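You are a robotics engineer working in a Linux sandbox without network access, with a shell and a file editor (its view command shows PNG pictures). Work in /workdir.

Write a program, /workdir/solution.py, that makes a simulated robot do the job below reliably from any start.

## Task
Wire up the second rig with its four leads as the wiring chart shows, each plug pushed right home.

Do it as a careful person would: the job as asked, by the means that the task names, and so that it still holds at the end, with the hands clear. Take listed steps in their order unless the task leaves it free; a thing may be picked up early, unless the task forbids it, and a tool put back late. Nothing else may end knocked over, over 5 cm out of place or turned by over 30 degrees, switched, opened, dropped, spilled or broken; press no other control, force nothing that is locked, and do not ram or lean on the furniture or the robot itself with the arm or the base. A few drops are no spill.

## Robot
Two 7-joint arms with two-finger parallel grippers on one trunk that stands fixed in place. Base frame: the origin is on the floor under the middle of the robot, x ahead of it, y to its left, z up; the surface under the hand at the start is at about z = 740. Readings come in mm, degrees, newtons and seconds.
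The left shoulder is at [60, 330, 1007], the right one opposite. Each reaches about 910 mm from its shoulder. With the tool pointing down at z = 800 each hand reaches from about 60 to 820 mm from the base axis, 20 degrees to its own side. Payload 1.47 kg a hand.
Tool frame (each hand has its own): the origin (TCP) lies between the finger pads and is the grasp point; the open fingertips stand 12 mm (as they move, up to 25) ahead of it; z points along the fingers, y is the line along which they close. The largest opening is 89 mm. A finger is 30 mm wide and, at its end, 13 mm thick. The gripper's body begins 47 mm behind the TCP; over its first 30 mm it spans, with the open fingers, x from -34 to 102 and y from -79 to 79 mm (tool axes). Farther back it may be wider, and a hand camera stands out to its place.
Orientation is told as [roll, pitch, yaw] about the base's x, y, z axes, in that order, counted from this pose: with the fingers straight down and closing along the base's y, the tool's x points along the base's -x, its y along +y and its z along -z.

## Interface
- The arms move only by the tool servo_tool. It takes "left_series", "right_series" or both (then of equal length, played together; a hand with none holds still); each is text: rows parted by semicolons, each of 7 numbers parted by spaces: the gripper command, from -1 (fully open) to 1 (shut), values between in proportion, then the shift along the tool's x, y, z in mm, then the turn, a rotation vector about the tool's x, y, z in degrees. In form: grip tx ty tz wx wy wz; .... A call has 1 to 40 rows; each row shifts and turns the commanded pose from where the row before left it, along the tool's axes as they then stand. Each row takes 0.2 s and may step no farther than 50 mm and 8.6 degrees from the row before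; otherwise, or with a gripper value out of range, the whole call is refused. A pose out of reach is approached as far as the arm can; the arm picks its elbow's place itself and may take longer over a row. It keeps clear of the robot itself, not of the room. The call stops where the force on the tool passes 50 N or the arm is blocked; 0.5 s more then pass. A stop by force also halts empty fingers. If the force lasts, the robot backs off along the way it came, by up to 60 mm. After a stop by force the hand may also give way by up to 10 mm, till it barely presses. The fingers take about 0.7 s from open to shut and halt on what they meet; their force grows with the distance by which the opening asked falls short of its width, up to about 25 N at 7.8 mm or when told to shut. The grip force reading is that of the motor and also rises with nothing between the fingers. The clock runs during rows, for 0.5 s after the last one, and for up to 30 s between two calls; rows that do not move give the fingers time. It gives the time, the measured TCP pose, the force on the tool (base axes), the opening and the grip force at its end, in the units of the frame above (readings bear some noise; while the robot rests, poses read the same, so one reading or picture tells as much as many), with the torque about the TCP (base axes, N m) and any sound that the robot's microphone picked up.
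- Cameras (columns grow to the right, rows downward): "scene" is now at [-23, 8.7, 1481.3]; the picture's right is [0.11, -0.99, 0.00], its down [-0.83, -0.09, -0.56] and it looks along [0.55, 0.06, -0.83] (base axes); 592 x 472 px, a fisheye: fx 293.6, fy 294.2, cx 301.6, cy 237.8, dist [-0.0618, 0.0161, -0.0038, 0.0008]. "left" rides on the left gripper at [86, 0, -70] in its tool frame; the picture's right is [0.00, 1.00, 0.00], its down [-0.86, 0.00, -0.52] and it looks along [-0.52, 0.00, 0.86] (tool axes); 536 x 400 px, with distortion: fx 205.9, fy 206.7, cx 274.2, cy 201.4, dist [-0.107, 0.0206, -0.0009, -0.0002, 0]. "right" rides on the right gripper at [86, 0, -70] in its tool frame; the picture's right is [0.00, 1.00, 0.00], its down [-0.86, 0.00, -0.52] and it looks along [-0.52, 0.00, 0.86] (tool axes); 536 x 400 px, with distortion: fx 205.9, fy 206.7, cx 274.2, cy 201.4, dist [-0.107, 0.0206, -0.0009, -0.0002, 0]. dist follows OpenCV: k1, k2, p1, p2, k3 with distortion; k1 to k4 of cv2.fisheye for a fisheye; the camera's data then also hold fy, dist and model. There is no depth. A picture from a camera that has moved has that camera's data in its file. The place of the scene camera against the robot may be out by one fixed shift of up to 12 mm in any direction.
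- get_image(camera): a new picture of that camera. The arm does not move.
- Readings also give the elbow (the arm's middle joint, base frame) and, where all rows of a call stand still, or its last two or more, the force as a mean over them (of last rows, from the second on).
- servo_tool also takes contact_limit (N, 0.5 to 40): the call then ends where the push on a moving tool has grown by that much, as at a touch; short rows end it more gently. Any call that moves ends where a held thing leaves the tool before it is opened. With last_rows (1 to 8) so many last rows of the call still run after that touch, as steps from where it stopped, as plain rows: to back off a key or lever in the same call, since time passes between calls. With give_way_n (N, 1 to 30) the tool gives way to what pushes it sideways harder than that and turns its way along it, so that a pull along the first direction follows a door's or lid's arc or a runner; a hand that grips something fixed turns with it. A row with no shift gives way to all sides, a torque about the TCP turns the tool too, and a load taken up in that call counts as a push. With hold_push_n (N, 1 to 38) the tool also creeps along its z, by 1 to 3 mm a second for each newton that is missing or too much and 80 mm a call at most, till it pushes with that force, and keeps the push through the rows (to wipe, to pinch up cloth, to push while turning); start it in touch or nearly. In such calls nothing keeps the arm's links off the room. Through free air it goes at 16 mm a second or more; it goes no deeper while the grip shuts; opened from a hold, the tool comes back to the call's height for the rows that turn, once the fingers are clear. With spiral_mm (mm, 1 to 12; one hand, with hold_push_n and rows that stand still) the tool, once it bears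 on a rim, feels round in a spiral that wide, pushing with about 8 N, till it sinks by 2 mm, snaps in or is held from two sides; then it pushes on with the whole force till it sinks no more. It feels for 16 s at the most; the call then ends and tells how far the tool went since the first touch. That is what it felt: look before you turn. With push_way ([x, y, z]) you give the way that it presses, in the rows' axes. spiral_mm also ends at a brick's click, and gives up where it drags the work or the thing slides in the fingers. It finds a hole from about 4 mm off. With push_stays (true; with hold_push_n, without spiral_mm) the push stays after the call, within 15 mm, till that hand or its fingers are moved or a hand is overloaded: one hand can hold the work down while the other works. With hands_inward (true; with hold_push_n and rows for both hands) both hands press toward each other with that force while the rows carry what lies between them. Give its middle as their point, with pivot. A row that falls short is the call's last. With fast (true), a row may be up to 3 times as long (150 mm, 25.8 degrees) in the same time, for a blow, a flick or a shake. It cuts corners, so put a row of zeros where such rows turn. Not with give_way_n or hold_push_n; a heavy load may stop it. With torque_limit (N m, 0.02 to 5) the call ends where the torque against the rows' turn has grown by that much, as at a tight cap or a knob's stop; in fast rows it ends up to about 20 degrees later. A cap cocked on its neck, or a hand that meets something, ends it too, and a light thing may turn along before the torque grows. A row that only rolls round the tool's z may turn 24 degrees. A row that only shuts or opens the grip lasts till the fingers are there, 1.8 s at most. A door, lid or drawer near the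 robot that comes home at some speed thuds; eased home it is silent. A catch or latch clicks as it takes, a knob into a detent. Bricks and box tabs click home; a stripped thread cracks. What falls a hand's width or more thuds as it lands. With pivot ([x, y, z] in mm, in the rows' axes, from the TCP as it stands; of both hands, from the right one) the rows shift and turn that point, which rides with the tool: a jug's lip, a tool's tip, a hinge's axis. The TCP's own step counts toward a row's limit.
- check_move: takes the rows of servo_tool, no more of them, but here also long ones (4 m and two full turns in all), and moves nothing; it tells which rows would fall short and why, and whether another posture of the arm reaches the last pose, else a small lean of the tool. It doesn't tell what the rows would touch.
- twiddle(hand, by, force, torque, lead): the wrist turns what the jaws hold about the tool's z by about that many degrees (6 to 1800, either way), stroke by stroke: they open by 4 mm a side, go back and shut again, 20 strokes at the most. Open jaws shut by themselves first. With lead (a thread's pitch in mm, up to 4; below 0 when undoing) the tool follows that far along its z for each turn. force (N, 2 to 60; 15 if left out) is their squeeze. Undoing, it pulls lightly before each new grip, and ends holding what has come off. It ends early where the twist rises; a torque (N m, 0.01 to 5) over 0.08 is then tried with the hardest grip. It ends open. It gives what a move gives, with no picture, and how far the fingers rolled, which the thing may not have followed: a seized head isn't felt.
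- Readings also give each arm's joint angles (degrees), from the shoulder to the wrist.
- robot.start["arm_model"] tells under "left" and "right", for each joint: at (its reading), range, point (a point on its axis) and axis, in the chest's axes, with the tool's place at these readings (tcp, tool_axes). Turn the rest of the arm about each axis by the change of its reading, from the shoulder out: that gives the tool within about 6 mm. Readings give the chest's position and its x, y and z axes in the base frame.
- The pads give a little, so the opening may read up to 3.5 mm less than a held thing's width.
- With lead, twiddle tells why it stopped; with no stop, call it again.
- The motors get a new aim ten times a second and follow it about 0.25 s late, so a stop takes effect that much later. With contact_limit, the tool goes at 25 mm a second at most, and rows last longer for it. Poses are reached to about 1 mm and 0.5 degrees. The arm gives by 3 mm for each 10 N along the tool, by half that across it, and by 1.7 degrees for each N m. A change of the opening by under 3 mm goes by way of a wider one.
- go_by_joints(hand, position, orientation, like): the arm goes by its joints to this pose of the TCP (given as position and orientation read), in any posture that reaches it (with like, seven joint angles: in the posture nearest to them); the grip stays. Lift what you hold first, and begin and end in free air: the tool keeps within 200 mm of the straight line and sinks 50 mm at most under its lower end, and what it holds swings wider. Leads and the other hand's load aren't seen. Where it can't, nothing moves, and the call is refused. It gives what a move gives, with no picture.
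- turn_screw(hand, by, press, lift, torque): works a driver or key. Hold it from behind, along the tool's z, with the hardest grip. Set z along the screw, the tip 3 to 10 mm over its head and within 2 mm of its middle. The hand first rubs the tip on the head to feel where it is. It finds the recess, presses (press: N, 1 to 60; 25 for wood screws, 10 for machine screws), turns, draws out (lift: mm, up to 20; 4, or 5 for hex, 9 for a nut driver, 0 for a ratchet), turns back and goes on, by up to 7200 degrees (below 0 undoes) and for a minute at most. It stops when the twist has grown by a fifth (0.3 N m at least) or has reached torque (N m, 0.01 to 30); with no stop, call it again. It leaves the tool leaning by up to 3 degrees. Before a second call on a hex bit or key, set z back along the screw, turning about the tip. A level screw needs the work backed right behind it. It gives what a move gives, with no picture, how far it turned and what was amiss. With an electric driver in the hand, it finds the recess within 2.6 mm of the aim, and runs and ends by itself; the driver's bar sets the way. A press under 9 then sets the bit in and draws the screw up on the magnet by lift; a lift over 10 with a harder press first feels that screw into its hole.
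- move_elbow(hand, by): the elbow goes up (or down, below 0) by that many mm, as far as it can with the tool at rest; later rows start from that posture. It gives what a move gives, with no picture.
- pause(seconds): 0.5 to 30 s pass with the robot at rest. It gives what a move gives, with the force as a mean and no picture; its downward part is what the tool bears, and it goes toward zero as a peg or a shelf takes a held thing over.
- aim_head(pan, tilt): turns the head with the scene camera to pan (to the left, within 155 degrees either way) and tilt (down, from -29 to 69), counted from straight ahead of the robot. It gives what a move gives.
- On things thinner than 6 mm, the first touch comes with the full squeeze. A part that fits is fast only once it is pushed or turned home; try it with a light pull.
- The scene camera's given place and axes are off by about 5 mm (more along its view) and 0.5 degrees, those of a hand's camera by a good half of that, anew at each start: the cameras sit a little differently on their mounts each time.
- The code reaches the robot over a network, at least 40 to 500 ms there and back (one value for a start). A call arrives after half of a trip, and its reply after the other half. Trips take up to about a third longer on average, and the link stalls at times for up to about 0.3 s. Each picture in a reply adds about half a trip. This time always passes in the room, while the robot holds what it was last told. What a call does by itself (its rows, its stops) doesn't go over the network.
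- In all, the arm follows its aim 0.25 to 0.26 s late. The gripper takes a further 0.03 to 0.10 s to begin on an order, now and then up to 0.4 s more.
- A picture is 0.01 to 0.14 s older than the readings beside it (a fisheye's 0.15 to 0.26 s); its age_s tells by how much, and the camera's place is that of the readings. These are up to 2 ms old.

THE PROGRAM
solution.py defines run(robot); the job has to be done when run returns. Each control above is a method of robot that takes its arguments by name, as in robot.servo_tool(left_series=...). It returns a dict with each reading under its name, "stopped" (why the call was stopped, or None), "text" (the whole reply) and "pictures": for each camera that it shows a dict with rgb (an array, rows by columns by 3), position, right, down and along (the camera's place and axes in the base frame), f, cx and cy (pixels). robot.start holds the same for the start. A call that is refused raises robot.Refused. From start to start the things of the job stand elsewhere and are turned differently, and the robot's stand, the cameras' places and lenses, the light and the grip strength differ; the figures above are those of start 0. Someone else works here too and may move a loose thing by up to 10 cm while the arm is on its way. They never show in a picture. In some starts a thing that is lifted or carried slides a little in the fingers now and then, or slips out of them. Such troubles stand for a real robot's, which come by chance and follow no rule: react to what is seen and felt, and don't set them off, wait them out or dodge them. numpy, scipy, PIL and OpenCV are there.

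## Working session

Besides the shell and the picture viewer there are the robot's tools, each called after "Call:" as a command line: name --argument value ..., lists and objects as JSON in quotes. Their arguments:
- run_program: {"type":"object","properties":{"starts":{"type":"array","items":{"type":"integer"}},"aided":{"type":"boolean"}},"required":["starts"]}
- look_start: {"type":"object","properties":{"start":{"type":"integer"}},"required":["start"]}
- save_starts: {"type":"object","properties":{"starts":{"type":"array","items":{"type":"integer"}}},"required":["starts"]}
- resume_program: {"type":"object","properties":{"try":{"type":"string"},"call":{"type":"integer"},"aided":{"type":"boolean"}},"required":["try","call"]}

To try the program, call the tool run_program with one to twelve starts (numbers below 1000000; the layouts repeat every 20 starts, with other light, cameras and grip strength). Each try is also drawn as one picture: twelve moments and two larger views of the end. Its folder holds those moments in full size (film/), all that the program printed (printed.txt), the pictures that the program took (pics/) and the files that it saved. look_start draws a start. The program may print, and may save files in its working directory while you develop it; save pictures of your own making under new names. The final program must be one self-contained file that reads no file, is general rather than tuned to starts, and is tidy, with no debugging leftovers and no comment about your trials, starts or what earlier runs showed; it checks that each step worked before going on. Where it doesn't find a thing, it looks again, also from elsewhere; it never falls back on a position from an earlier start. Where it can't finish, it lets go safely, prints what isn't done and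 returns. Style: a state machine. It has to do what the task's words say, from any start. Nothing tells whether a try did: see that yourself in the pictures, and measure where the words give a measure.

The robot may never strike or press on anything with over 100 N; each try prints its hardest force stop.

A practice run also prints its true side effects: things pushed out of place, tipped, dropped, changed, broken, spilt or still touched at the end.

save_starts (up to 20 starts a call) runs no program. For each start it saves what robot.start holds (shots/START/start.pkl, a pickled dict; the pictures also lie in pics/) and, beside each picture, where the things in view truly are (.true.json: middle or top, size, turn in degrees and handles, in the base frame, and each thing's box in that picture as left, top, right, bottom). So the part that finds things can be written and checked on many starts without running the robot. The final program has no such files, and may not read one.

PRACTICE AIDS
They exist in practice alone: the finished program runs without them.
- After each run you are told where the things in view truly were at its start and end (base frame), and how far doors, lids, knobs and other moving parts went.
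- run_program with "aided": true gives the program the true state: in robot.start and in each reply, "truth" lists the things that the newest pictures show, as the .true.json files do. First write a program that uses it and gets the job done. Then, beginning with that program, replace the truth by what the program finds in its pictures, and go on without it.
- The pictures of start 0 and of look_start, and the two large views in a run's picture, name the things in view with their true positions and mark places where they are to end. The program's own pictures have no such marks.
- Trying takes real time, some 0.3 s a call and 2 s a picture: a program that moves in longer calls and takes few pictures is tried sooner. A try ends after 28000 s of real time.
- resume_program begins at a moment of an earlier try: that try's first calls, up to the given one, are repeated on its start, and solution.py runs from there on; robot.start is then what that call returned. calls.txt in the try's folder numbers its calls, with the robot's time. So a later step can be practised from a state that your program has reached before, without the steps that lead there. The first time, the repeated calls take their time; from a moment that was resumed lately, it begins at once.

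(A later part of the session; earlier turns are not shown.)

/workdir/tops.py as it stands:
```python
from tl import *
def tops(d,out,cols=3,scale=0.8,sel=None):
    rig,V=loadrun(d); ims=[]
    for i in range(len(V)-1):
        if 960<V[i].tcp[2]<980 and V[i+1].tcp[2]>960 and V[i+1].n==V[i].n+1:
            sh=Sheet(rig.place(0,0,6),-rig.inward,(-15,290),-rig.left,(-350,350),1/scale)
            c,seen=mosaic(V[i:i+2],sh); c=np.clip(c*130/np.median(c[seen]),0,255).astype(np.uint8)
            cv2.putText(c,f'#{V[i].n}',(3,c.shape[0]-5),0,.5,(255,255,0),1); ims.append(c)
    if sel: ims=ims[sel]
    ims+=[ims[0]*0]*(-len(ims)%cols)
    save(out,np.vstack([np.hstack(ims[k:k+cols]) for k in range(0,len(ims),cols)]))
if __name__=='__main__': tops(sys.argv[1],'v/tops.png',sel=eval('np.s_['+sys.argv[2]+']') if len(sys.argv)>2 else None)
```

Call:
run_program --starts '[73101,48204,91507,26311,55413,80214,37616,64917,12302,99905,41808,70019]'

```text
start 73101: the program ran to its end; ended at 945 s after 478 calls; force stops 0; side effects: none; picture: runs/028_start73101/film.png
truly, at the start (base frame, mm): red lead middle [317.0, 158.0, 743.0]; red plug middle [427.0, 175.0, 746.0], turned -96.0 degrees; red plug middle [421.0, 116.0, 746.0], turned -96.0 degrees; blue lead middle [423.0, 269.0, 742.0]; blue plug middle [530.0, 303.0, 745.0], turned -88.0 degrees; blue plug middle [532.0, 243.0, 745.0], turned -88.0 degrees; yellow lead middle [364.0, -61.0, 743.0]; yellow plug middle [477.0, -78.0, 746.0], turned -114.0 degrees; yellow plug middle [453.0, -133.0, 746.0], turned -114.0 degrees; white lead middle [420.0, 84.0, 743.0]; white plug middle [523.0, 46.0, 745.0], turned -125.0 degrees; white plug middle [489.0, -3.0, 745.0], turned -125.0 degrees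; camera carton middle [445.0, 530.0, 748.0], turned -90.0 degrees; servo carton middle [365.0, 530.0, 750.0], turned -93.0 degrees; bearing carton middle [525.0, 530.0, 748.0], turned -86.0 degrees; wiring chart middle [758.0, 163.0, 864.0], turned -86.0 degrees
truly, at the end (base frame, mm): red lead middle [523.0, 358.0, 762.0]; red plug middle [559.0, 340.0, 766.0], turned -89.0 degrees; red plug middle [559.0, 261.0, 766.0], turned -90.0 degrees; blue lead middle [452.0, 170.0, 753.0]; blue plug middle [558.0, 205.0, 766.0], turned -90.0 degrees; blue plug middle [558.0, 131.0, 766.0], turned -90.0 degrees; yellow lead middle [456.0, -43.0, 753.0]; yellow plug middle [561.0, 35.0, 766.0], turned -89.0 degrees; yellow plug middle [561.0, -97.0, 766.0], turned -90.0 degrees; white lead middle [465.0, -77.0, 753.0]; white plug middle [558.0, -13.0, 767.0], turned -90.0 degrees; white plug middle [559.0, -187.0, 766.0], turned -90.0 degrees; servo carton middle [365.0, 530.0, 750.0], turned -93.0 degrees; camera carton middle [445.0, 530.0, 748.0], turned -90.0 degrees; thick disc middle [402.0, -432.0, 746.0], turned -30.0 degrees; bearing carton middle [525.0, 530.0, 748.0], turned -86.0 degrees
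truly, parts that move: brown mailer right inner wall turns from 90 (shut) to 0 (open) degrees: -0 at the start, -0 to -0 on the way, -0 at the end
Setback: a move was stopped: stopped in row 14 (left hand): the force on the tool changed by as much as was asked; the commanded pose now lies on the row's line, as far along as the tool got.
Setback: a move was stopped: stopped in row 10 (right hand): the force on the tool changed by as much as was asked; the commanded pose now lies on the row's line, as far along as the tool got.
All four leads are plugged in.

start 48204: the program ran to its end; ended at 908 s after 450 calls; force stops 0; side effects: none; picture: runs/028_start48204/film.png
truly, at the start (base frame, mm): red lead middle [398.0, 91.0, 743.0]; red plug middle [476.0, 171.0, 746.0], turned -60.0 degrees; red plug middle [506.0, 119.0, 746.0], turned -60.0 degrees; blue lead middle [407.0, 390.0, 742.0]; blue plug middle [517.0, 370.0, 745.0], turned -116.0 degrees; blue plug middle [490.0, 316.0, 745.0], turned -116.0 degrees; yellow lead middle [412.0, -205.0, 743.0]; yellow plug middle [486.0, -118.0, 746.0], turned -55.0 degrees; yellow plug middle [520.0, -167.0, 746.0], turned -55.0 degrees; white lead middle [348.0, -54.0, 742.0]; white plug middle [447.0, -4.0, 745.0], turned -79.0 degrees; white plug middle [459.0, -63.0, 745.0], turned -79.0 degrees; camera carton middle [445.0, 530.0, 748.0], turned -90.0 degrees; servo carton middle [365.0, 530.0, 750.0], turned -93.0 degrees; wiring chart middle [746.0, 225.0, 864.0], turned -90.0 degrees; bearing carton middle [525.0, 530.0, 748.0], turned -86.0 degrees
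truly, at the end (base frame, mm): red lead middle [495.0, 238.0, 759.0]; red plug middle [559.0, 340.0, 766.0], turned -90.0 degrees; red plug middle [559.0, 261.0, 766.0], turned -90.0 degrees; blue lead middle [466.0, 156.0, 753.0]; blue plug middle [558.0, 205.0, 766.0], turned -90.0 degrees; blue plug middle [558.0, 131.0, 766.0], turned -90.0 degrees; yellow lead middle [455.0, -32.0, 752.0]; yellow plug middle [561.0, 35.0, 766.0], turned -90.0 degrees; yellow plug middle [561.0, -97.0, 766.0], turned -90.0 degrees; white lead middle [460.0, -92.0, 753.0]; white plug middle [558.0, -13.0, 766.0], turned -90.0 degrees; white plug middle [559.0, -188.0, 766.0], turned -90.0 degrees; servo carton middle [365.0, 530.0, 750.0], turned -93.0 degrees; camera carton middle [445.0, 530.0, 748.0], turned -90.0 degrees; thick disc middle [402.0, -432.0, 746.0], turned -30.0 degrees; bearing carton middle [525.0, 530.0, 748.0], turned -86.0 degrees
truly, parts that move: brown mailer right inner wall turns from 90 (shut) to 0 (open) degrees: -0 at the start, -0 to -0 on the way, -0 at the end; brown mailer right outer wall turns from 90 (shut) to 0 (open) degrees: -0 at the start, -0 to -0 on the way, -0 at the end; brown mailer right front ear turns from 90 (shut) to 0 (open) degrees: -0 at the start, -0 to -0 on the way, -0 at the end
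Setback: a move was stopped: stopped in row 7 (right hand): the force on the tool changed by as much as was asked; the commanded pose now lies on the row's line, as far along as the tool got.
Setback: a move was stopped: stopped in row 7 (right hand): the force on the tool changed by as much as was asked; the commanded pose now lies on the row's line, as far along as the tool got.
All four leads are plugged in.

start 91507: the program ran to its end; ended at 905 s after 461 calls; force stops 0; side effects: none; picture: runs/028_start91507/film.png
truly, at the start (base frame, mm): red lead middle [340.0, 6.0, 743.0]; red plug middle [445.0, 46.0, 746.0], turned -84.0 degrees; red plug middle [451.0, -14.0, 746.0], turned -84.0 degrees; blue lead middle [312.0, 119.0, 742.0]; blue plug middle [397.0, 191.0, 745.0], turned -65.0 degrees; blue plug middle [422.0, 137.0, 745.0], turned -65.0 degrees; yellow lead middle [373.0, -205.0, 743.0]; yellow plug middle [486.0, -198.0, 746.0], turned -101.0 degrees; yellow plug middle [475.0, -257.0, 746.0], turned -101.0 degrees; white lead middle [408.0, -94.0, 742.0]; white plug middle [517.0, -69.0, 745.0], turned -92.0 degrees; white plug middle [515.0, -129.0, 745.0], turned -92.0 degrees; thick disc middle [402.0, -532.0, 746.0], turned -30.0 degrees; thick disc middle [492.0, -532.0, 746.0], turned -70.0 degrees; servo carton middle [365.0, 430.0, 750.0], turned -93.0 degrees
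truly, at the end (base frame, mm): red lead middle [479.0, 242.0, 760.0]; red plug middle [559.0, 240.0, 766.0], turned 90.0 degrees; red plug middle [559.0, 161.0, 766.0], turned -90.0 degrees; blue lead middle [452.0, 70.0, 753.0]; blue plug middle [558.0, 105.0, 766.0], turned -90.0 degrees; blue plug middle [558.0, 31.0, 766.0], turned -90.0 degrees; yellow lead middle [462.0, -158.0, 756.0]; yellow plug middle [561.0, -65.0, 766.0], turned -90.0 degrees; yellow plug middle [561.0, -197.0, 766.0], turned -90.0 degrees; white lead middle [425.0, -218.0, 748.0]; white plug middle [426.0, -71.0, 745.0], turned -57.0 degrees; white plug middle [559.0, -288.0, 766.0], turned -90.0 degrees; servo carton middle [365.0, 430.0, 750.0], turned -93.0 degrees; camera carton middle [445.0, 430.0, 748.0], turned -90.0 degrees; thick disc middle [402.0, -532.0, 746.0], turned -30.0 degrees; bearing carton middle [525.0, 430.0, 748.0], turned -86.0 degrees
truly, parts that move: brown mailer right inner wall turns from 90 (shut) to 0 (open) degrees: -0 at the start, -0 to -0 on the way, -0 at the end
Not done: white lead in computer CAM.

start 26311: the program ran to its end; ended at 1148 s after 497 calls; force stops 0; side effects: none; picture: runs/028_start26311/film.png
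truly, at the start (base frame, mm): red lead middle [344.0, 113.0, 743.0]; red plug middle [450.0, 86.0, 746.0], turned -117.0 degrees; red plug middle [426.0, 34.0, 746.0], turned -120.0 degrees; blue lead middle [396.0, 160.0, 743.0]; blue plug middle [502.0, 196.0, 745.0], turned -87.0 degrees; blue plug middle [506.0, 136.0, 745.0], turned -89.0 degrees; yellow lead middle [353.0, -212.0, 743.0]; yellow plug middle [462.0, -241.0, 746.0], turned -120.0 degrees; yellow plug middle [433.0, -293.0, 746.0], turned -118.0 degrees; white lead middle [343.0, -157.0, 743.0]; white plug middle [435.0, -95.0, 745.0], turned -70.0 degrees; white plug middle [455.0, -151.0, 745.0], turned -72.0 degrees; camera carton middle [445.0, 430.0, 748.0], turned -90.0 degrees; wiring chart middle [763.0, 57.0, 864.0], turned -87.0 degrees; servo carton middle [365.0, 430.0, 750.0], turned -93.0 degrees; bearing carton middle [525.0, 430.0, 748.0], turned -86.0 degrees
truly, at the end (base frame, mm): red lead middle [460.0, 190.0, 758.0]; red plug middle [559.0, 240.0, 766.0], turned 90.0 degrees; red plug middle [559.0, 161.0, 766.0], turned -90.0 degrees; blue lead middle [466.0, 108.0, 754.0]; blue plug middle [558.0, 105.0, 766.0], turned -90.0 degrees; blue plug middle [559.0, 31.0, 766.0], turned -90.0 degrees; yellow lead middle [469.0, -128.0, 754.0]; yellow plug middle [561.0, -65.0, 766.0], turned 90.0 degrees; yellow plug middle [561.0, -197.0, 766.0], turned 90.0 degrees; white lead middle [492.0, -175.0, 761.0]; white plug middle [558.0, -112.0, 766.0], turned -90.0 degrees; white plug middle [559.0, -288.0, 766.0], turned -90.0 degrees; servo carton middle [365.0, 430.0, 750.0], turned -93.0 degrees; camera carton middle [445.0, 430.0, 748.0], turned -90.0 degrees; thick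 disc middle [402.0, -532.0, 746.0], turned -30.0 degrees; bearing carton middle [525.0, 430.0, 748.0], turned -86.0 degrees
truly, parts that move: brown mailer right inner wall turns from 90 (shut) to 0 (open) degrees: -0 at the start, -0 to -0 on the way, -0 at the end; brown mailer right wall top turns from 90 (shut) to 0 (open) degrees: -0 at the start, -0 to -0 on the way, -0 at the end
Setback: a move was stopped: stopped in row 6 (left hand): the force on the tool changed by as much as was asked; the commanded pose now lies on the row's line, as far along as the tool got.
Setback: a move was stopped: stopped in row 7 (left hand): the force on the tool changed by as much as was asked; the commanded pose now lies on the row's line, as far along as the tool got.
Setback: a move was stopped: stopped in row 7 (left hand): the force on the tool changed by as much as was asked; the commanded pose now lies on the row's line, as far along as the tool got.
Setback: the left hand fell short of its pose.
All four leads are plugged in.

start 55413: the program ran to its end; ended at 800 s after 381 calls; force stops 0; side effects: none; picture: runs/028_start55413/film.png
truly, at the start (base frame, mm): red lead middle [339.0, 44.0, 743.0]; red plug middle [434.0, 83.0, 746.0], turned -85.0 degrees; red plug middle [457.0, 31.0, 746.0], turned -88.0 degrees; blue lead middle [362.0, 132.0, 742.0]; blue plug middle [449.0, 205.0, 745.0], turned -65.0 degrees; blue plug middle [472.0, 149.0, 745.0], turned -67.0 degrees; yellow lead middle [302.0, -118.0, 743.0]; yellow plug middle [410.0, -154.0, 746.0], turned -124.0 degrees; yellow plug middle [377.0, -204.0, 746.0], turned -124.0 degrees; white lead middle [406.0, -127.0, 745.0]; white plug middle [508.0, -83.0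, 745.0], turned -84.0 degrees; white plug middle [514.0, -143.0, 745.0], turned -84.0 degrees; thick disc middle [402.0, -532.0, 746.0], turned -30.0 degrees; thick disc middle [492.0, -532.0, 746.0], turned -70.0 degrees
truly, at the end (base frame, mm): red lead middle [452.0, 204.0, 752.0]; red plug middle [559.0, 240.0, 766.0], turned -90.0 degrees; red plug middle [559.0, 161.0, 766.0], turned -90.0 degrees; blue lead middle [452.0, 67.0, 753.0]; blue plug middle [558.0, 105.0, 766.0], turned -90.0 degrees; blue plug middle [558.0, 31.0, 766.0], turned -90.0 degrees; yellow lead middle [455.0, -133.0, 752.0]; yellow plug middle [561.0, -65.0, 766.0], turned -90.0 degrees; yellow plug middle [561.0, -197.0, 766.0], turned -90.0 degrees; white lead middle [472.0, -170.0, 756.0]; white plug middle [559.0, -113.0, 766.0], turned -90.0 degrees; white plug middle [559.0, -288.0, 766.0], turned -90.0 degrees; servo carton middle [365.0, 430.0, 750.0], turned -93.0 degrees; camera carton middle [445.0, 430.0, 748.0], turned -90.0 degrees; thick disc middle [402.0, -532.0, 746.0], turned -30.0 degrees; bearing carton middle [525.0, 430.0, 748.0], turned -86.0 degrees
truly, parts that move: brown mailer right inner wall turns from 90 (shut) to 0 (open) degrees: -0 at the start, -0 to -0 on the way, -0 at the end; brown mailer right wall top turns from 90 (shut) to 0 (open) degrees: -0 at the start, -0 to -0 on the way, -0 at the end; brown mailer right outer wall turns from 90 (shut) to 0 (open) degrees: -0 at the start, -0 to -0 on the way, -0 at the end
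All four leads are plugged in.

start 80214: the program ran to its end; ended at 1575 s after 757 calls; force stops 0; side effects: none; picture: runs/028_start80214/film.png
truly, at the start (base frame, mm): red lead middle [375.0, 35.0, 744.0]; red plug middle [460.0, 114.0, 746.0], turned -63.0 degrees; red plug middle [482.0, 56.0, 746.0], turned -61.0 degrees; blue lead middle [291.0, 191.0, 738.0]; blue plug middle [402.0, 208.0, 745.0], turned -97.0 degrees; blue plug middle [395.0, 149.0, 745.0], turned -97.0 degrees; yellow lead middle [366.0, -67.0, 747.0]; yellow plug middle [469.0, -108.0, 746.0], turned -129.0 degrees; yellow plug middle [439.0, -158.0, 746.0], turned -126.0 degrees; white lead middle [388.0, -64.0, 742.0]; white plug middle [474.0, 9.0, 745.0], turned -67.0 degrees; white plug middle [499.0, -46.0, 745.0], turned -65.0 degrees; camera carton middle [495.0, 480.0, 748.0], turned -90.0 degrees; servo carton middle [415.0, 480.0, 750.0], turned -93.0 degrees; bearing carton middle [575.0, 480.0, 748.0], turned -86.0 degrees; wiring chart middle [815.0, 141.0, 864.0], turned -90.0 degrees
truly, at the end (base frame, mm): red lead middle [562.0, 174.0, 759.0]; red plug middle [608.0, 289.0, 766.0], turned -86.0 degrees; blue lead middle [521.0, 82.0, 764.0]; blue plug middle [608.0, 155.0, 766.0], turned -90.0 degrees; blue plug middle [605.0, 76.0, 768.0], turned -74.0 degrees; yellow lead middle [548.0, -5.0, 757.0]; yellow plug middle [523.0, 38.0, 746.0], turned 116.0 degrees; yellow plug middle [611.0, -146.0, 766.0], turned -91.0 degrees; white lead middle [511.0, -143.0, 753.0]; white plug middle [608.0, -62.0, 767.0], turned -92.0 degrees; white plug middle [609.0, -238.0, 766.0], turned -90.0 degrees; servo carton middle [415.0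, 480.0, 750.0], turned -93.0 degrees; camera carton middle [495.0, 480.0, 748.0], turned -90.0 degrees; thick disc middle [452.0, -482.0, 746.0], turned -30.0 degrees; bearing carton middle [575.0, 480.0, 748.0], turned -86.0 degrees; thick disc middle [542.0, -482.0, 746.0], turned -70.0 degrees
truly, parts that move: brown mailer right inner wall turns from 90 (shut) to 0 (open) degrees: -0 at the start, -0 to -0 on the way, -0 at the end
l changed by as much as was asked; the commanded pose now lies on the row's line, as far along as the tool got.
Setback: a move was stopped: stopped in row 11 (right hand): the force on the tool changed by as much as was asked; the commanded pose now lies on the row's line, as far along as the tool got.
Setback: a move was stopped: stopped in row 9 (right hand): the force on the tool changed by as much as was asked; the commanded pose now lies on the row's line, as far along as the tool got.
Setback: a move was stopped: stopped in row 8 (right hand): the force on the tool changed by as much as was asked; the commanded pose now lies on the row's line, as far along as the tool got.
Setback: a move was stopped: stopped in row 9 (left hand): the force on the tool changed by as much as was asked; the commanded pose now lies on the row's line, as far along as the tool got.
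Setback: a move was stopped: stopped in row 9 (right hand): the force on the tool changed by as much as was asked; the commanded pose now lies on the row's line, as far along as the tool got.
Setback: a move was stopped: stopped in row 9 (right hand): the force on the tool changed by as much as was asked; the commanded pose now lies on the row's line, as far along as the tool got.
Setback: a move was stopped: stopped in row 9 (right hand): the force on the tool changed by as much as was asked; the commanded pose now lies on the row's line, as far along as the tool got.
Setback: a move was stopped: stopped in row 9 (left hand): the force on the tool changed by as much as was asked; the commanded pose now lies on the row's line, as far along as the tool got.
Setback: a move was stopped: stopped in row 9 (right hand): the force on the tool changed by as much as was asked; the commanded pose now lies on the row's line, as far along as the tool got.
Setback: a move was stopped: stopped in row 10 (right hand): the force on the tool changed by as much as was asked; the commanded pose now lies on the row's line, as far along as the tool got.
Setback: the fingers came down on something.
Setback: a move was stopped: stopped in row 9 (left hand): the force on the tool changed by as much as was asked; the commanded pose now lies on the row's line, as far along as the tool got.
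Setback: a move was stopped: stopped in row 10 (left hand): the force on the tool changed by as much as was asked; the commanded pose now lies on the row's line, as far along as the tool got.
Not done: yellow lead in computer KEYS.

start 37616: the program ran to its end; ended at 771 s after 382 calls; force stops 0; side effects: none; picture: runs/028_start37616/film.png
truly, at the start (base frame, mm): red lead middle [429.0, 61.0, 743.0]; red plug middle [532.0, 21.0, 746.0], turned -123.0 degrees; red plug middle [498.0, -27.0, 746.0], turned -128.0 degrees; blue lead middle [453.0, 160.0, 743.0]; blue plug middle [540.0, 231.0, 745.0], turned -64.0 degrees; blue plug middle [563.0, 176.0, 745.0], turned -67.0 degrees; yellow lead middle [447.0, -250.0, 743.0]; yellow plug middle [559.0, -225.0, 746.0], turned -93.0 degrees; yellow plug middle [556.0, -285.0, 746.0], turned -93.0 degrees; white lead middle [408.0, -146.0, 742.0]; white plug middle [500.0, -83.0, 745.0], turned -71.0 degrees; white plug middle [520.0, -139.0, 745.0], turned -71.0 degrees; wiring chart middle [796.0, 125.0, 864.0], turned -90.0 degrees; servo carton middle [415.0, 430.0, 750.0], turned -93.0 degrees; camera carton middle [495.0, 430.0, 748.0], turned -90.0 degrees; thick disc middle [452.0, -532.0, 746.0], turned -30.0 degrees
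truly, at the end (base frame, mm): red lead middle [502.0, 203.0, 753.0]; red plug middle [609.0, 240.0, 766.0], turned -90.0 degrees; red plug middle [609.0, 161.0, 766.0], turned -90.0 degrees; blue lead middle [502.0, 71.0, 753.0]; blue plug middle [608.0, 105.0, 766.0], turned -90.0 degrees; blue plug middle [608.0, 31.0, 766.0], turned -90.0 degrees; yellow lead middle [511.0, -150.0, 755.0]; yellow plug middle [611.0, -65.0, 766.0], turned -90.0 degrees; yellow plug middle [611.0, -197.0, 766.0], turned -90.0 degrees; white lead middle [521.0, -186.0, 759.0]; white plug middle [609.0, -113.0, 766.0], turned -90.0 degrees; white plug middle [609.0, -287.0, 767.0], turned -90.0 degrees; servo carton middle [415.0, 430.0, 750.0], turned -93.0 degrees; camera carton middle [495.0, 430.0, 748.0], turned -90.0 degrees; thick disc middle [452.0, -532.0, 746.0], turned -30.0 degrees; thick disc middle [542.0, -532.0, 746.0], turned -70.0 degrees
truly, parts that move: brown mailer right inner wall turns from 90 (shut) to 0 (open) degrees: -0 at the start, -0 to -0 on the way, -0 at the end
All four leads are plugged in.

start 64917: the program ran to its end; ended at 935 s after 437 calls; force stops 0; side effects: none; picture: runs/028_start64917/film.png
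truly, at the start (base frame, mm): red lead middle [334.0, 3.0, 743.0]; red plug middle [444.0, 25.0, 746.0], turned -95.0 degrees; red plug middle [439.0, -35.0, 746.0], turned -95.0 degrees; blue lead middle [321.0, 117.0, 742.0]; blue plug middle [420.0, 170.0, 745.0], turned -78.0 degrees; blue plug middle [433.0, 112.0, 745.0], turned -78.0 degrees; yellow lead middle [405.0, -291.0, 743.0]; yellow plug middle [491.0, -216.0, 746.0], turned -64.0 degrees; yellow plug middle [517.0, -270.0, 746.0], turned -64.0 degrees; white lead middle [353.0, -91.0, 742.0]; white plug middle [463.0, -108.0, 745.0], turned -114.0 degrees; white plug middle [439.0, -163.0, 745.0], turned -114.0 degrees; thick disc middle [402.0, -532.0, 746.0], turned -30.0 degrees; thick disc middle [492.0, -532.0, 746.0], turned -70.0 degrees; servo carton middle [365.0, 430.0, 750.0], turned -93.0 degrees
truly, at the end (base frame, mm): red lead middle [452.0, 203.0, 752.0]; red plug middle [559.0, 240.0, 766.0], turned -90.0 degrees; red plug middle [559.0, 161.0, 766.0], turned -90.0 degrees; blue lead middle [452.0, 71.0, 753.0]; blue plug middle [558.0, 105.0, 766.0], turned -90.0 degrees; blue plug middle [558.0, 31.0, 766.0], turned -90.0 degrees; yellow lead middle [466.0, -140.0, 752.0]; yellow plug middle [561.0, -65.0, 766.0], turned -90.0 degrees; yellow plug middle [561.0, -197.0, 766.0], turned -90.0 degrees; white lead middle [459.0, -194.0, 752.0]; white plug middle [559.0, -113.0, 766.0], turned -90.0 degrees; white plug middle [558.0, -287.0, 766.0], turned -91.0 degrees; servo carton middle [365.0, 430.0, 750.0], turned -93.0 degrees; camera carton middle [445.0, 430.0, 748.0], turned -90.0 degrees; thick disc middle [402.0, -532.0, 746.0], turned -30.0 degrees; bearing carton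 middle [525.0, 430.0, 748.0], turned -86.0 degrees
truly, parts that move: brown mailer right inner wall turns from 90 (shut) to 0 (open) degrees: -0 at the start, -0 to -0 on the way, -0 at the end
Setback: a move was stopped: stopped in row 7 (right hand): the force on the tool changed by as much as was asked; the commanded pose now lies on the row's line, as far along as the tool got.
Setback: a move was stopped: stopped in row 11 (right hand): the force on the tool changed by as much as was asked; the commanded pose now lies on the row's line, as far along as the tool got.
All four leads are plugged in.

start 12302: the program ran to its end; ended at 587 s after 308 calls; force stops 0; side effects: none; picture: runs/028_start12302/film.png
truly, at the start (base frame, mm): red lead middle [460.0, 36.0, 743.0]; red plug middle [552.0, 100.0, 746.0], turned -71.0 degrees; red plug middle [572.0, 44.0, 746.0], turned -71.0 degrees; blue lead middle [388.0, 149.0, 742.0]; blue plug middle [483.0, 208.0, 745.0], turned -74.0 degrees; blue plug middle [500.0, 150.0, 745.0], turned -74.0 degrees; yellow lead middle [483.0, -225.0, 743.0]; yellow plug middle [563.0, -145.0, 746.0], turned -60.0 degrees; yellow plug middle [593.0, -197.0, 746.0], turned -60.0 degrees; white lead middle [438.0, -90.0, 742.0]; white plug middle [523.0, -17.0, 745.0], turned -65.0 degrees; white plug middle [548.0, -72.0, 745.0], turned -65.0 degrees; servo carton middle [465.0, 480.0, 750.0], turned -93.0 degrees; camera carton middle [545.0, 480.0, 748.0], turned -90.0 degrees
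truly, at the end (base frame, mm): red lead middle [552.0, 253.0, 752.0]; red plug middle [659.0, 290.0, 766.0], turned -90.0 degrees; red plug middle [659.0, 211.0, 766.0], turned -90.0 degrees; blue lead middle [552.0, 115.0, 753.0]; blue plug middle [659.0, 155.0, 766.0], turned -90.0 degrees; blue plug middle [658.0, 81.0, 766.0], turned -90.0 degrees; yellow lead middle [566.0, -113.0, 753.0]; yellow plug middle [661.0, -15.0, 766.0], turned -90.0 degrees; yellow plug middle [661.0, -147.0, 766.0], turned -90.0 degrees; white lead middle [560.0, -142.0, 754.0]; white plug middle [659.0, -63.0, 766.0], turned -90.0 degrees; white plug middle [658.0, -238.0, 766.0], turned -90.0 degrees; servo carton middle [465.0, 480.0, 750.0], turned -93.0 degrees; camera carton middle [545.0, 480.0, 748.0], turned -90.0 degrees; thick disc middle [502.0, -482.0, 746.0], turned -30.0 degrees; bearing carton middle [625.0, 480.0, 748.0], turned -86.0 degrees
truly, parts that move: brown mailer right inner wall turns from 90 (shut) to 0 (open) degrees: -0 at the start, -0 to -0 on the way, -0 at the end; brown mailer right outer wall turns from 90 (shut) to 0 (open) degrees: -0 at the start, -0 to -0 on the way, -0 at the end
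All four leads are plugged in.

start 99905: the program ran to its end; ended at 817 s after 377 calls; force stops 0; side effects: none; picture: runs/028_start99905/film.png
truly, at the start (base frame, mm): red lead middle [357.0, -47.0, 742.0]; red plug middle [469.0, -33.0, 746.0], turned -99.0 degrees; red plug middle [460.0, -92.0, 746.0], turned -99.0 degrees; blue lead middle [424.0, 142.0, 742.0]; blue plug middle [530.0, 179.0, 745.0], turned -86.0 degrees; blue plug middle [534.0, 119.0, 745.0], turned -86.0 degrees; yellow lead middle [457.0, -276.0, 743.0]; yellow plug middle [533.0, -192.0, 746.0], turned -57.0 degrees; yellow plug middle [566.0, -242.0, 746.0], turned -57.0 degrees; white lead middle [453.0, -58.0, 744.0]; white plug middle [564.0, -70.0, 745.0], turned -115.0 degrees; white plug middle [539.0, -124.0, 745.0], turned -115.0 degrees; servo carton middle [415.0, 430.0, 750.0], turned -93.0 degrees; camera carton middle [495.0, 430.0, 748.0], turned -90.0 degrees; thick disc middle [452.0, -532.0, 746.0], turned -30.0 degrees; bearing carton middle [575.0, 430.0, 748.0], turned -86.0 degrees
truly, at the end (base frame, mm): red lead middle [502.0, 203.0, 752.0]; red plug middle [609.0, 240.0, 766.0], turned -90.0 degrees; red plug middle [609.0, 161.0, 766.0], turned -90.0 degrees; blue lead middle [502.0, 69.0, 753.0]; blue plug middle [608.0, 105.0, 766.0], turned -90.0 degrees; blue plug middle [608.0, 31.0, 766.0], turned -90.0 degrees; yellow lead middle [509.0, -150.0, 753.0]; yellow plug middle [611.0, -65.0, 766.0], turned -90.0 degrees; yellow plug middle [611.0, -197.0, 766.0], turned -90.0 degrees; white lead middle [510.0, -188.0, 754.0]; white plug middle [609.0, -112.0, 766.0], turned -90.0 degrees; white plug middle [609.0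, -288.0, 766.0], turned -90.0 degrees; servo carton middle [415.0, 430.0, 750.0], turned -93.0 degrees; camera carton middle [495.0, 430.0, 748.0], turned -90.0 degrees; thick disc middle [452.0, -532.0, 746.0], turned -30.0 degrees; bearing carton middle [575.0, 430.0, 748.0], turned -86.0 degrees
truly, parts that move: brown mailer right inner wall turns from 90 (shut) to 0 (open) degrees: -0 at the start, -0 to -0 on the way, -0 at the end; brown mailer right wall top turns from 90 (shut) to 0 (open) degrees: -0 at the start, -0 to -0 on the way, -0 at the end; brown mailer right outer wall turns from 90 (shut) to 0 (open) degrees: -0 at the start, -0 to -0 on the way, -0 at the end
All four leads are plugged in.

start 41808: the program ran to its end; ended at 1982 s after 1626 calls; force stops 0; side effects: none; picture: runs/028_start41808/film.png
truly, at the start (base frame, mm): red lead middle [443.0, 108.0, 743.0]; red plug middle [552.0, 81.0, 746.0], turned -119.0 degrees; red plug middle [522.0, 29.0, 746.0], turned -119.0 degrees; blue lead middle [358.0, 166.0, 743.0]; blue plug middle [468.0, 160.0, 745.0], turned -108.0 degrees; blue plug middle [452.0, 102.0, 745.0], turned -111.0 degrees; yellow lead middle [444.0, -281.0, 743.0]; yellow plug middle [556.0, -261.0, 746.0], turned -95.0 degrees; yellow plug middle [551.0, -321.0, 746.0], turned -95.0 degrees; white lead middle [382.0, -108.0, 742.0]; white plug middle [487.0, -71.0, 745.0], turned -86.0 degrees; white plug middle [492.0, -131.0, 745.0], turned -86.0 degrees; thick disc middle [542.0, -532.0, 746.0], turned -70.0 degrees; thick disc middle [452.0, -532.0, 746.0], turned -30.0 degrees; glued block middle [637.0, -560.0, 759.0], turned -86.0 degrees; wiring chart middle [807.0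, 117.0, 864.0], turned -90.0 degrees
truly, at the end (base frame, mm): red lead middle [511.0, 167.0, 755.0]; red plug middle [609.0, 240.0, 766.0], turned -90.0 degrees; red plug middle [609.0, 161.0, 766.0], turned -90.0 degrees; blue lead middle [522.0, 126.0, 755.0]; blue plug middle [608.0, 67.0, 749.0], turned -96.0 degrees; blue plug middle [608.0, 105.0, 766.0], turned -90.0 degrees; yellow lead middle [516.0, -163.0, 753.0]; yellow plug middle [611.0, -65.0, 766.0], turned -90.0 degrees; yellow plug middle [611.0, -197.0, 766.0], turned -90.0 degrees; white lead middle [510.0, -192.0, 754.0]; white plug middle [609.0, -113.0, 766.0], turned -90.0 degrees; white plug middle [609.0, -288.0, 766.0], turned -90.0 degrees; servo carton middle [415.0, 430.0, 750.0], turned -93.0 degrees; camera carton middle [495.0, 430.0, 748.0], turned -90.0 degrees; thick disc middle [452.0, -532.0, 746.0], turned -30.0 degrees; bearing carton middle [575.0, 430.0, 748.0], turned -86.0 degrees
truly, parts that move: brown mailer right inner wall turns from 90 (shut) to 0 (open) degrees: -0 at the start, -0 to -0 on the way, -0 at the end
Setback: the blue plug is not where it was seen.
Setback: the blue plug is not where it was seen.
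Setback: the blue plug is not where it was seen.
Setback: the blue plug is not where it was seen.
Setback: the blue plug is not where it was seen.
Setback: the blue plug is not where it was seen.
Setback: the blue plug is not where it was seen.
Setback: the blue plug is not where it was seen.
Setback: the blue plug is not where it was seen.
Setback: the blue plug is not where it was seen.
Setback: the blue plug is not where it was seen.
Setback: the blue plug is not where it was seen.
Setback: the blue plug is not where it was seen.
Setback: the blue plug is not where it was seen.
Setback: the blue plug is not where it was seen.
Setback: the blue plug is not where it was seen.
Setback: the blue plug is not where it was seen.
Not done: blue lead in computer ARM.

start 70019: the program ran to its end; ended at 669 s after 310 calls; force stops 0; side effects: none; picture: runs/028_start70019/film.png
truly, at the start (base frame, mm): red lead middle [413.0, 185.0, 743.0]; red plug middle [524.0, 197.0, 746.0], turned -99.0 degrees; red plug middle [514.0, 138.0, 746.0], turned -99.0 degrees; blue lead middle [390.0, 267.0, 742.0]; blue plug middle [497.0, 301.0, 745.0], turned -88.0 degrees; blue plug middle [498.0, 241.0, 745.0], turned -88.0 degrees; yellow lead middle [370.0, -120.0, 743.0]; yellow plug middle [477.0, -80.0, 746.0], turned -85.0 degrees; yellow plug middle [483.0, -140.0, 746.0], turned -85.0 degrees; white lead middle [401.0, 69.0, 742.0]; white plug middle [512.0, 53.0, 745.0], turned -114.0 degrees; white plug middle [487.0, -2.0, 745.0], turned -114.0 degrees; servo carton middle [415.0, 530.0, 750.0], turned -93.0 degrees
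truly, at the end (base frame, mm): red lead middle [510.0, 271.0, 754.0]; red plug middle [609.0, 340.0, 766.0], turned -90.0 degrees; red plug middle [609.0, 261.0, 766.0], turned -90.0 degrees; blue lead middle [503.0, 178.0, 753.0]; blue plug middle [608.0, 205.0, 766.0], turned -90.0 degrees; blue plug middle [608.0, 131.0, 766.0], turned -90.0 degrees; yellow lead middle [512.0, -58.0, 753.0]; yellow plug middle [611.0, 35.0, 766.0], turned -90.0 degrees; yellow plug middle [611.0, -97.0, 766.0], turned -90.0 degrees; white lead middle [511.0, -90.0, 755.0]; white plug middle [608.0, -13.0, 766.0], turned -90.0 degrees; white plug middle [609.0, -187.0, 766.0], turned -90.0 degrees; servo carton middle [415.0, 530.0, 750.0], turned -93.0 degrees; camera carton middle [495.0, 530.0, 748.0], turned -90.0 degrees; thick disc middle [452.0, -432.0, 746.0], turned -30.0 degrees; bearing carton middle [575.0, 530.0, 748.0], turned -86.0 degrees
truly, parts that move: brown mailer right inner wall turns from 90 (shut) to 0 (open) degrees: -0 at the start, -0 to -0 on the way, -0 at the end
All four leads are plugged in.
```

View /workdir/runs/028_start91507/film.png

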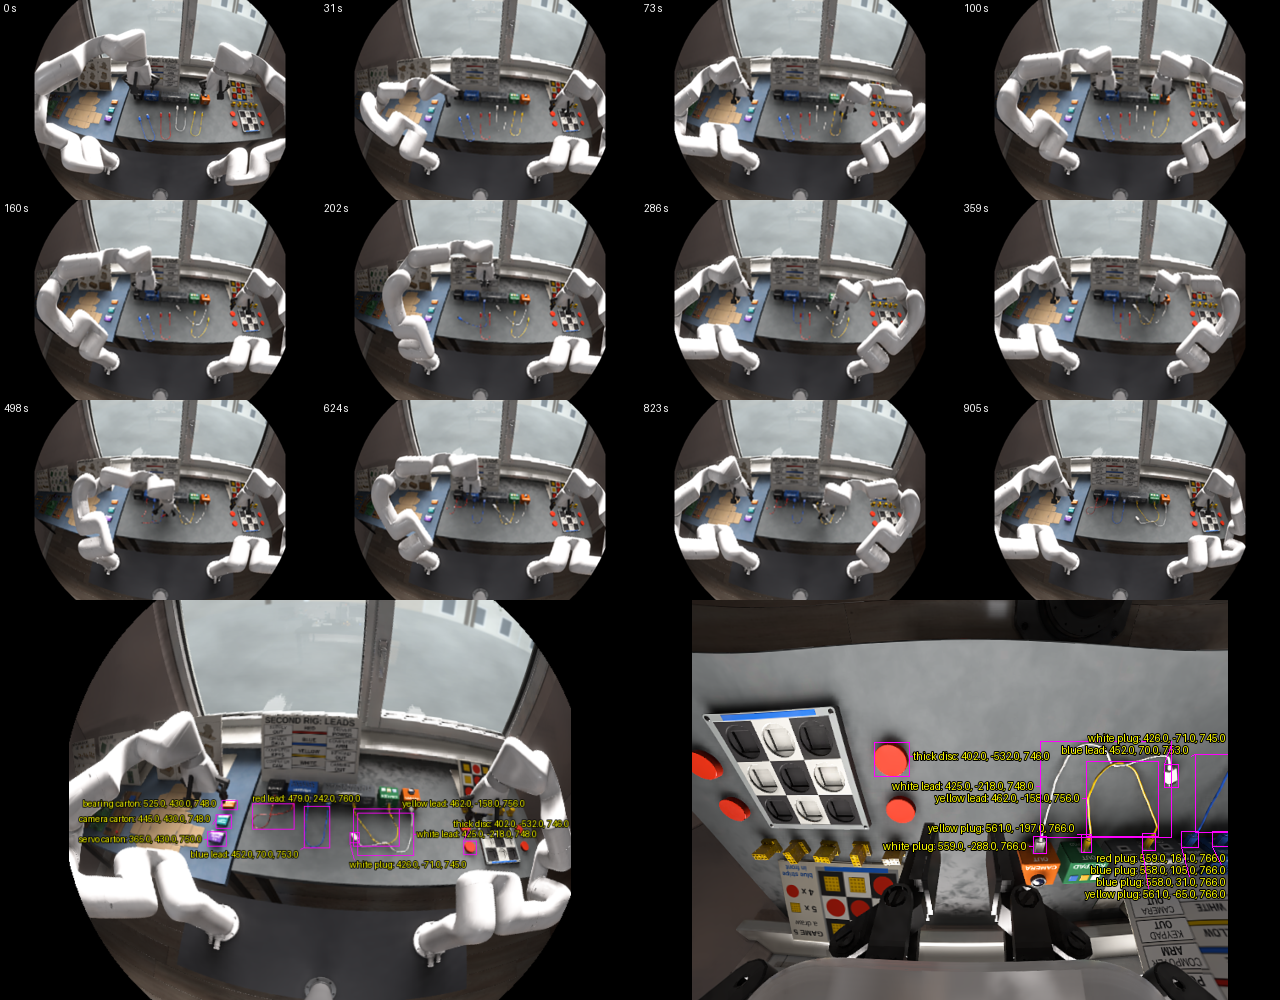

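```bash
cd /workdir && nproc && df -h . | tail -1 && ls src && cat mk.py ed.py final.py src/90_dev.py && wc -l mv.py lv.py tops.py t15.py t32.py tl.py && ls runs/028_start91507/pics | wc -l
```

```text
2
/dev/vda        252G  3.6G   78G   5% /
10_head.py
20_view.py
30_rig.py
40_leads.py
45_seat.py
50_plan.py
60_arms.py
70_job.py
90_dev.py
# mk.py            -> solution.py with the logger
# mk.py RUN STUB   -> the same, plus a stub that starts from a run's rig
import sys,glob,pickle,numpy as np
src=''.join(open(f).read() for f in sorted(glob.glob('src/*.py')))
if len(sys.argv)>1:
    D=pickle.load(open(f'runs/{sys.argv[1]}/data.pkl','rb')); m,y,S=D['rig']
    src+=f'''
def _setup(job):
    job.rig=Rig({np.array(m).tolist()},{float(y)}); job.rig.sockets={{k:np.array(v) for k,v in { {k:v.tolist() for k,v in S.items()} }.items()}}
    job.arms.seats={{k:np.array(v) for k,v in { {k:v.tolist() for k,v in D['seats'].items()} }.items()}}; job.surveyed=True
'''+open(sys.argv[2]).read()
open('solution.py','w').write(src); compile(src,'solution.py','exec')
def sub(path,old,new):
    s=open(path).read(); assert s.count(old)==1,(path,old[:60],s.count(old)); open(path,'w').write(s.replace(old,new))
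def between(path,a,b,new):
    s=open(path).read(); i=s.index(a); j=s.index(b,i); open(path,'w').write(s[:i]+new+s[j:])
A='src/60_arms.py'; J='src/70_job.py'; P='src/50_plan.py'; H='src/10_head.py'; L='src/40_leads.py'; D='src/90_dev.py'; R='src/30_rig.py'; W='src/20_view.py'
import glob,re,ast,collections
src='\n\n\n'.join(open(f).read().strip('\n') for f in sorted(glob.glob('src/[1-8]*.py')))+'\n'
src=re.sub(r'# -{20,} (.*)\n',lambda m:'# '+'-'*(117-len(m.group(1)))+' '+m.group(1)+'\n',src)
open('solution.py','w').write(src)
tree=ast.parse(src); L=src.splitlines()
print(len(L),'lines')
for i,l in enumerate(L,1):
    if len(l)>120 or l!=l.rstrip(): print('long/trailing',i,len(l))
    if i>3 and not any(L[i-4:i-1]): print('blank',i)
used=collections.Counter()
for n in ast.walk(tree):
    if isinstance(n,ast.Name) and isinstance(n.ctx,ast.Load): used[n.id]+=1
    if isinstance(n,ast.Attribute) and isinstance(n.ctx,ast.Load): used[n.attr]+=1
for n in ast.walk(tree):
    names=[]
    if isinstance(n,(ast.FunctionDef,ast.ClassDef)): names=[n.name]
    elif isinstance(n,(ast.Import,ast.ImportFrom)): names=[a.asname or a.name for a in n.names]
    elif isinstance(n,ast.Name) and isinstance(n.ctx,ast.Store): names=[n.id]
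    elif isinstance(n,ast.Attribute) and isinstance(n.ctx,ast.Store): names=[n.attr]
    for k in names:
        if not used[k] and k not in('_','__init__'): print('unused',k,n.lineno)
for f in ast.walk(tree):
    if isinstance(f,ast.FunctionDef):
        loads={n.id for n in ast.walk(f) if isinstance(n,ast.Name) and isinstance(n.ctx,ast.Load)}
        stores={n.id for n in ast.walk(f) if isinstance(n,ast.Name) and isinstance(n.ctx,ast.Store)}|{a.arg for a in f.args.args}
        for k in stores-loads-{'_','self'}: print('unused local',k,f.name)


# ---- development logging
import pickle, time, json, traceback
_log=open('log.txt','w'); _views=[]; _truth={}
def note(*a): print(*a,file=_log,flush=True)
def _f(v,n=1): return '['+' '.join(f'{x:.{n}f}' for x in np.ravel(v))+']'
def _pl(p): return f'{p.colour}{_f(p.centre[:2],0)}{p.yaw:.0f}°s{p.score:.2f}'
class Spy:
    def __init__(s,robot): s.r=robot; s.Refused=robot.Refused; s.start=robot.start; s.n=0; s.pics=0; s.clock=0
    def __getattr__(s,name):
        def call(**k):
            rep=getattr(s.r,name)(**k); s.n+=1; s.clock=rep.get('clock',s.clock)
            if name=='servo_tool':
                hs=[h for h in HANDS if h+'_series' in k]
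                extra=[l for l in rep['text'].splitlines() if not l.split(':')[0].replace('left_','').replace('right_','') in ('clock','position','orientation','contact_force','wrist_torque','gripper_width','grip_force','joint angles','elbow','chest position','chest axes','head pan, tilt')]
                note(f"    #{s.n} t{s.clock:.0f}",*[f"{h[0]} {_f(rep[h+'_position'])} {_f(rep[h+'_orientation'])} F{_f(rep[h+'_contact_force'])} w{rep[h+'_gripper_width']} q{_f(rep[h+'_joint angles'],0)}" for h in hs],{a:b for a,b in k.items() if 'series' not in a} or '',' | '.join(extra)[:300])
            elif name=='go_by_joints': note(f'    #{s.n} t{s.clock:.0f} JOINTS',k['hand'],_f(rep[k['hand']+'_joint angles'],0),rep['stopped'])
            elif name=='check_move':
                if 'short' in rep['text']: note(f"    #{s.n} check",rep['text'][:160].replace('\n',' '))
            elif name=='get_image':
                s.pics+=1; s.truth=rep.get('truth')
                note(f"    #{s.n} pic {len(_views)} {k['camera']}",*([f"{t['name'][0]}{_f(t['centre'],0)}{t['yaw']+90:.0f}/{t['tilt']}" for t in s.truth if 'plug' in t['name']] if s.truth else []))
            return rep
        return call
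def _wrap(cls,name,after=None):
    f=getattr(cls,name)
    def g(self,*a,**k):
        if after is None: note(name.upper())
        r=f(self,*a,**k)
        if after: after(self,r,*a,**k)
        return r
    g.__name__=name; setattr(cls,name,g)
for _n in 'prepare withdraw locate survey inspect choose peer grip shift carry insert press examine regrip recover finish'.split(): _wrap(Job,_n)
def _keep(arms,v,hand):
    p=dict(v.picture); p['rgb']=cv2.imencode('.png',np.asarray(p['rgb']))[1]
    _views.append((hand,p,v.tcp,v.tool,v.opening,getattr(arms.robot,'truth',None),arms.robot.n))
_wrap(Arms,'look',_keep)
_wrap(Job,'loose_plugs',lambda j,r: note('  loose',*[f'{s}:{_pl(p)}' for s,p in r.items()]))
_wrap(Job,'gap',lambda j,r: note(f'  gap {r:.1f} off',_f(j.arms.pose(j.move.hand)[0]-j.home())))
_wrap(Job,'occupied',lambda j,r,s,**k: r or note('  not occupied',s,k))
_wrap(Job,'route',lambda j,r,m: note(f'  try {m.hand} {m.socket} {_pl(m.plug)} grip{_f(m.grip.centre[:2],0)} w{m.grip.width} c{m.grip.cost:.2f} tool{m.tool_yaw:.0f} cost{m.cost:.2f}',_pl(m.spot) if m.spot else ''))
_ms=measure_seating
def measure_seating(plans,rig,socket):
    m=_ms(plans,rig,socket); tr=''
    for T in _views[-1][5] or []:
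        if 'plug' in T['name'] and T['centre'][2]>756 and np.linalg.norm(np.array(T['centre'])-rig.sockets[socket])<28: tr=f"{_f(T['centre'],0)} yaw{T['yaw']+90:.0f} pitch{90-T['tilt']}"
    note('  seat',socket,m and f'gap{m.gap:.1f} yaw{m.yaw:.1f} pitch{m.pitch:.1f} fault{m.fault:.1f}',tr); return m
_Setback_init=Setback.__init__
def _si(self,m): note('  SETBACK',m); _Setback_init(self,m)
Setback.__init__=_si
def run(robot):
    spy=Spy(robot); job=Job(spy)
    try: job.run()
    except Exception: note(traceback.format_exc()); raise
    finally:
        note('END rounds',job.rounds,'clock',spy.clock,'calls',spy.n,'seated',len(job.seated))
        pickle.dump(dict(views=_views,seats=job.arms.seats,rig=job.rig and (job.rig.middle,job.rig.yaw,job.rig.sockets)),open('data.pkl','wb'))
   9 mv.py
  27 lv.py
  12 tops.py
  16 t15.py
  15 t32.py
  23 tl.py
 102 total
222
```

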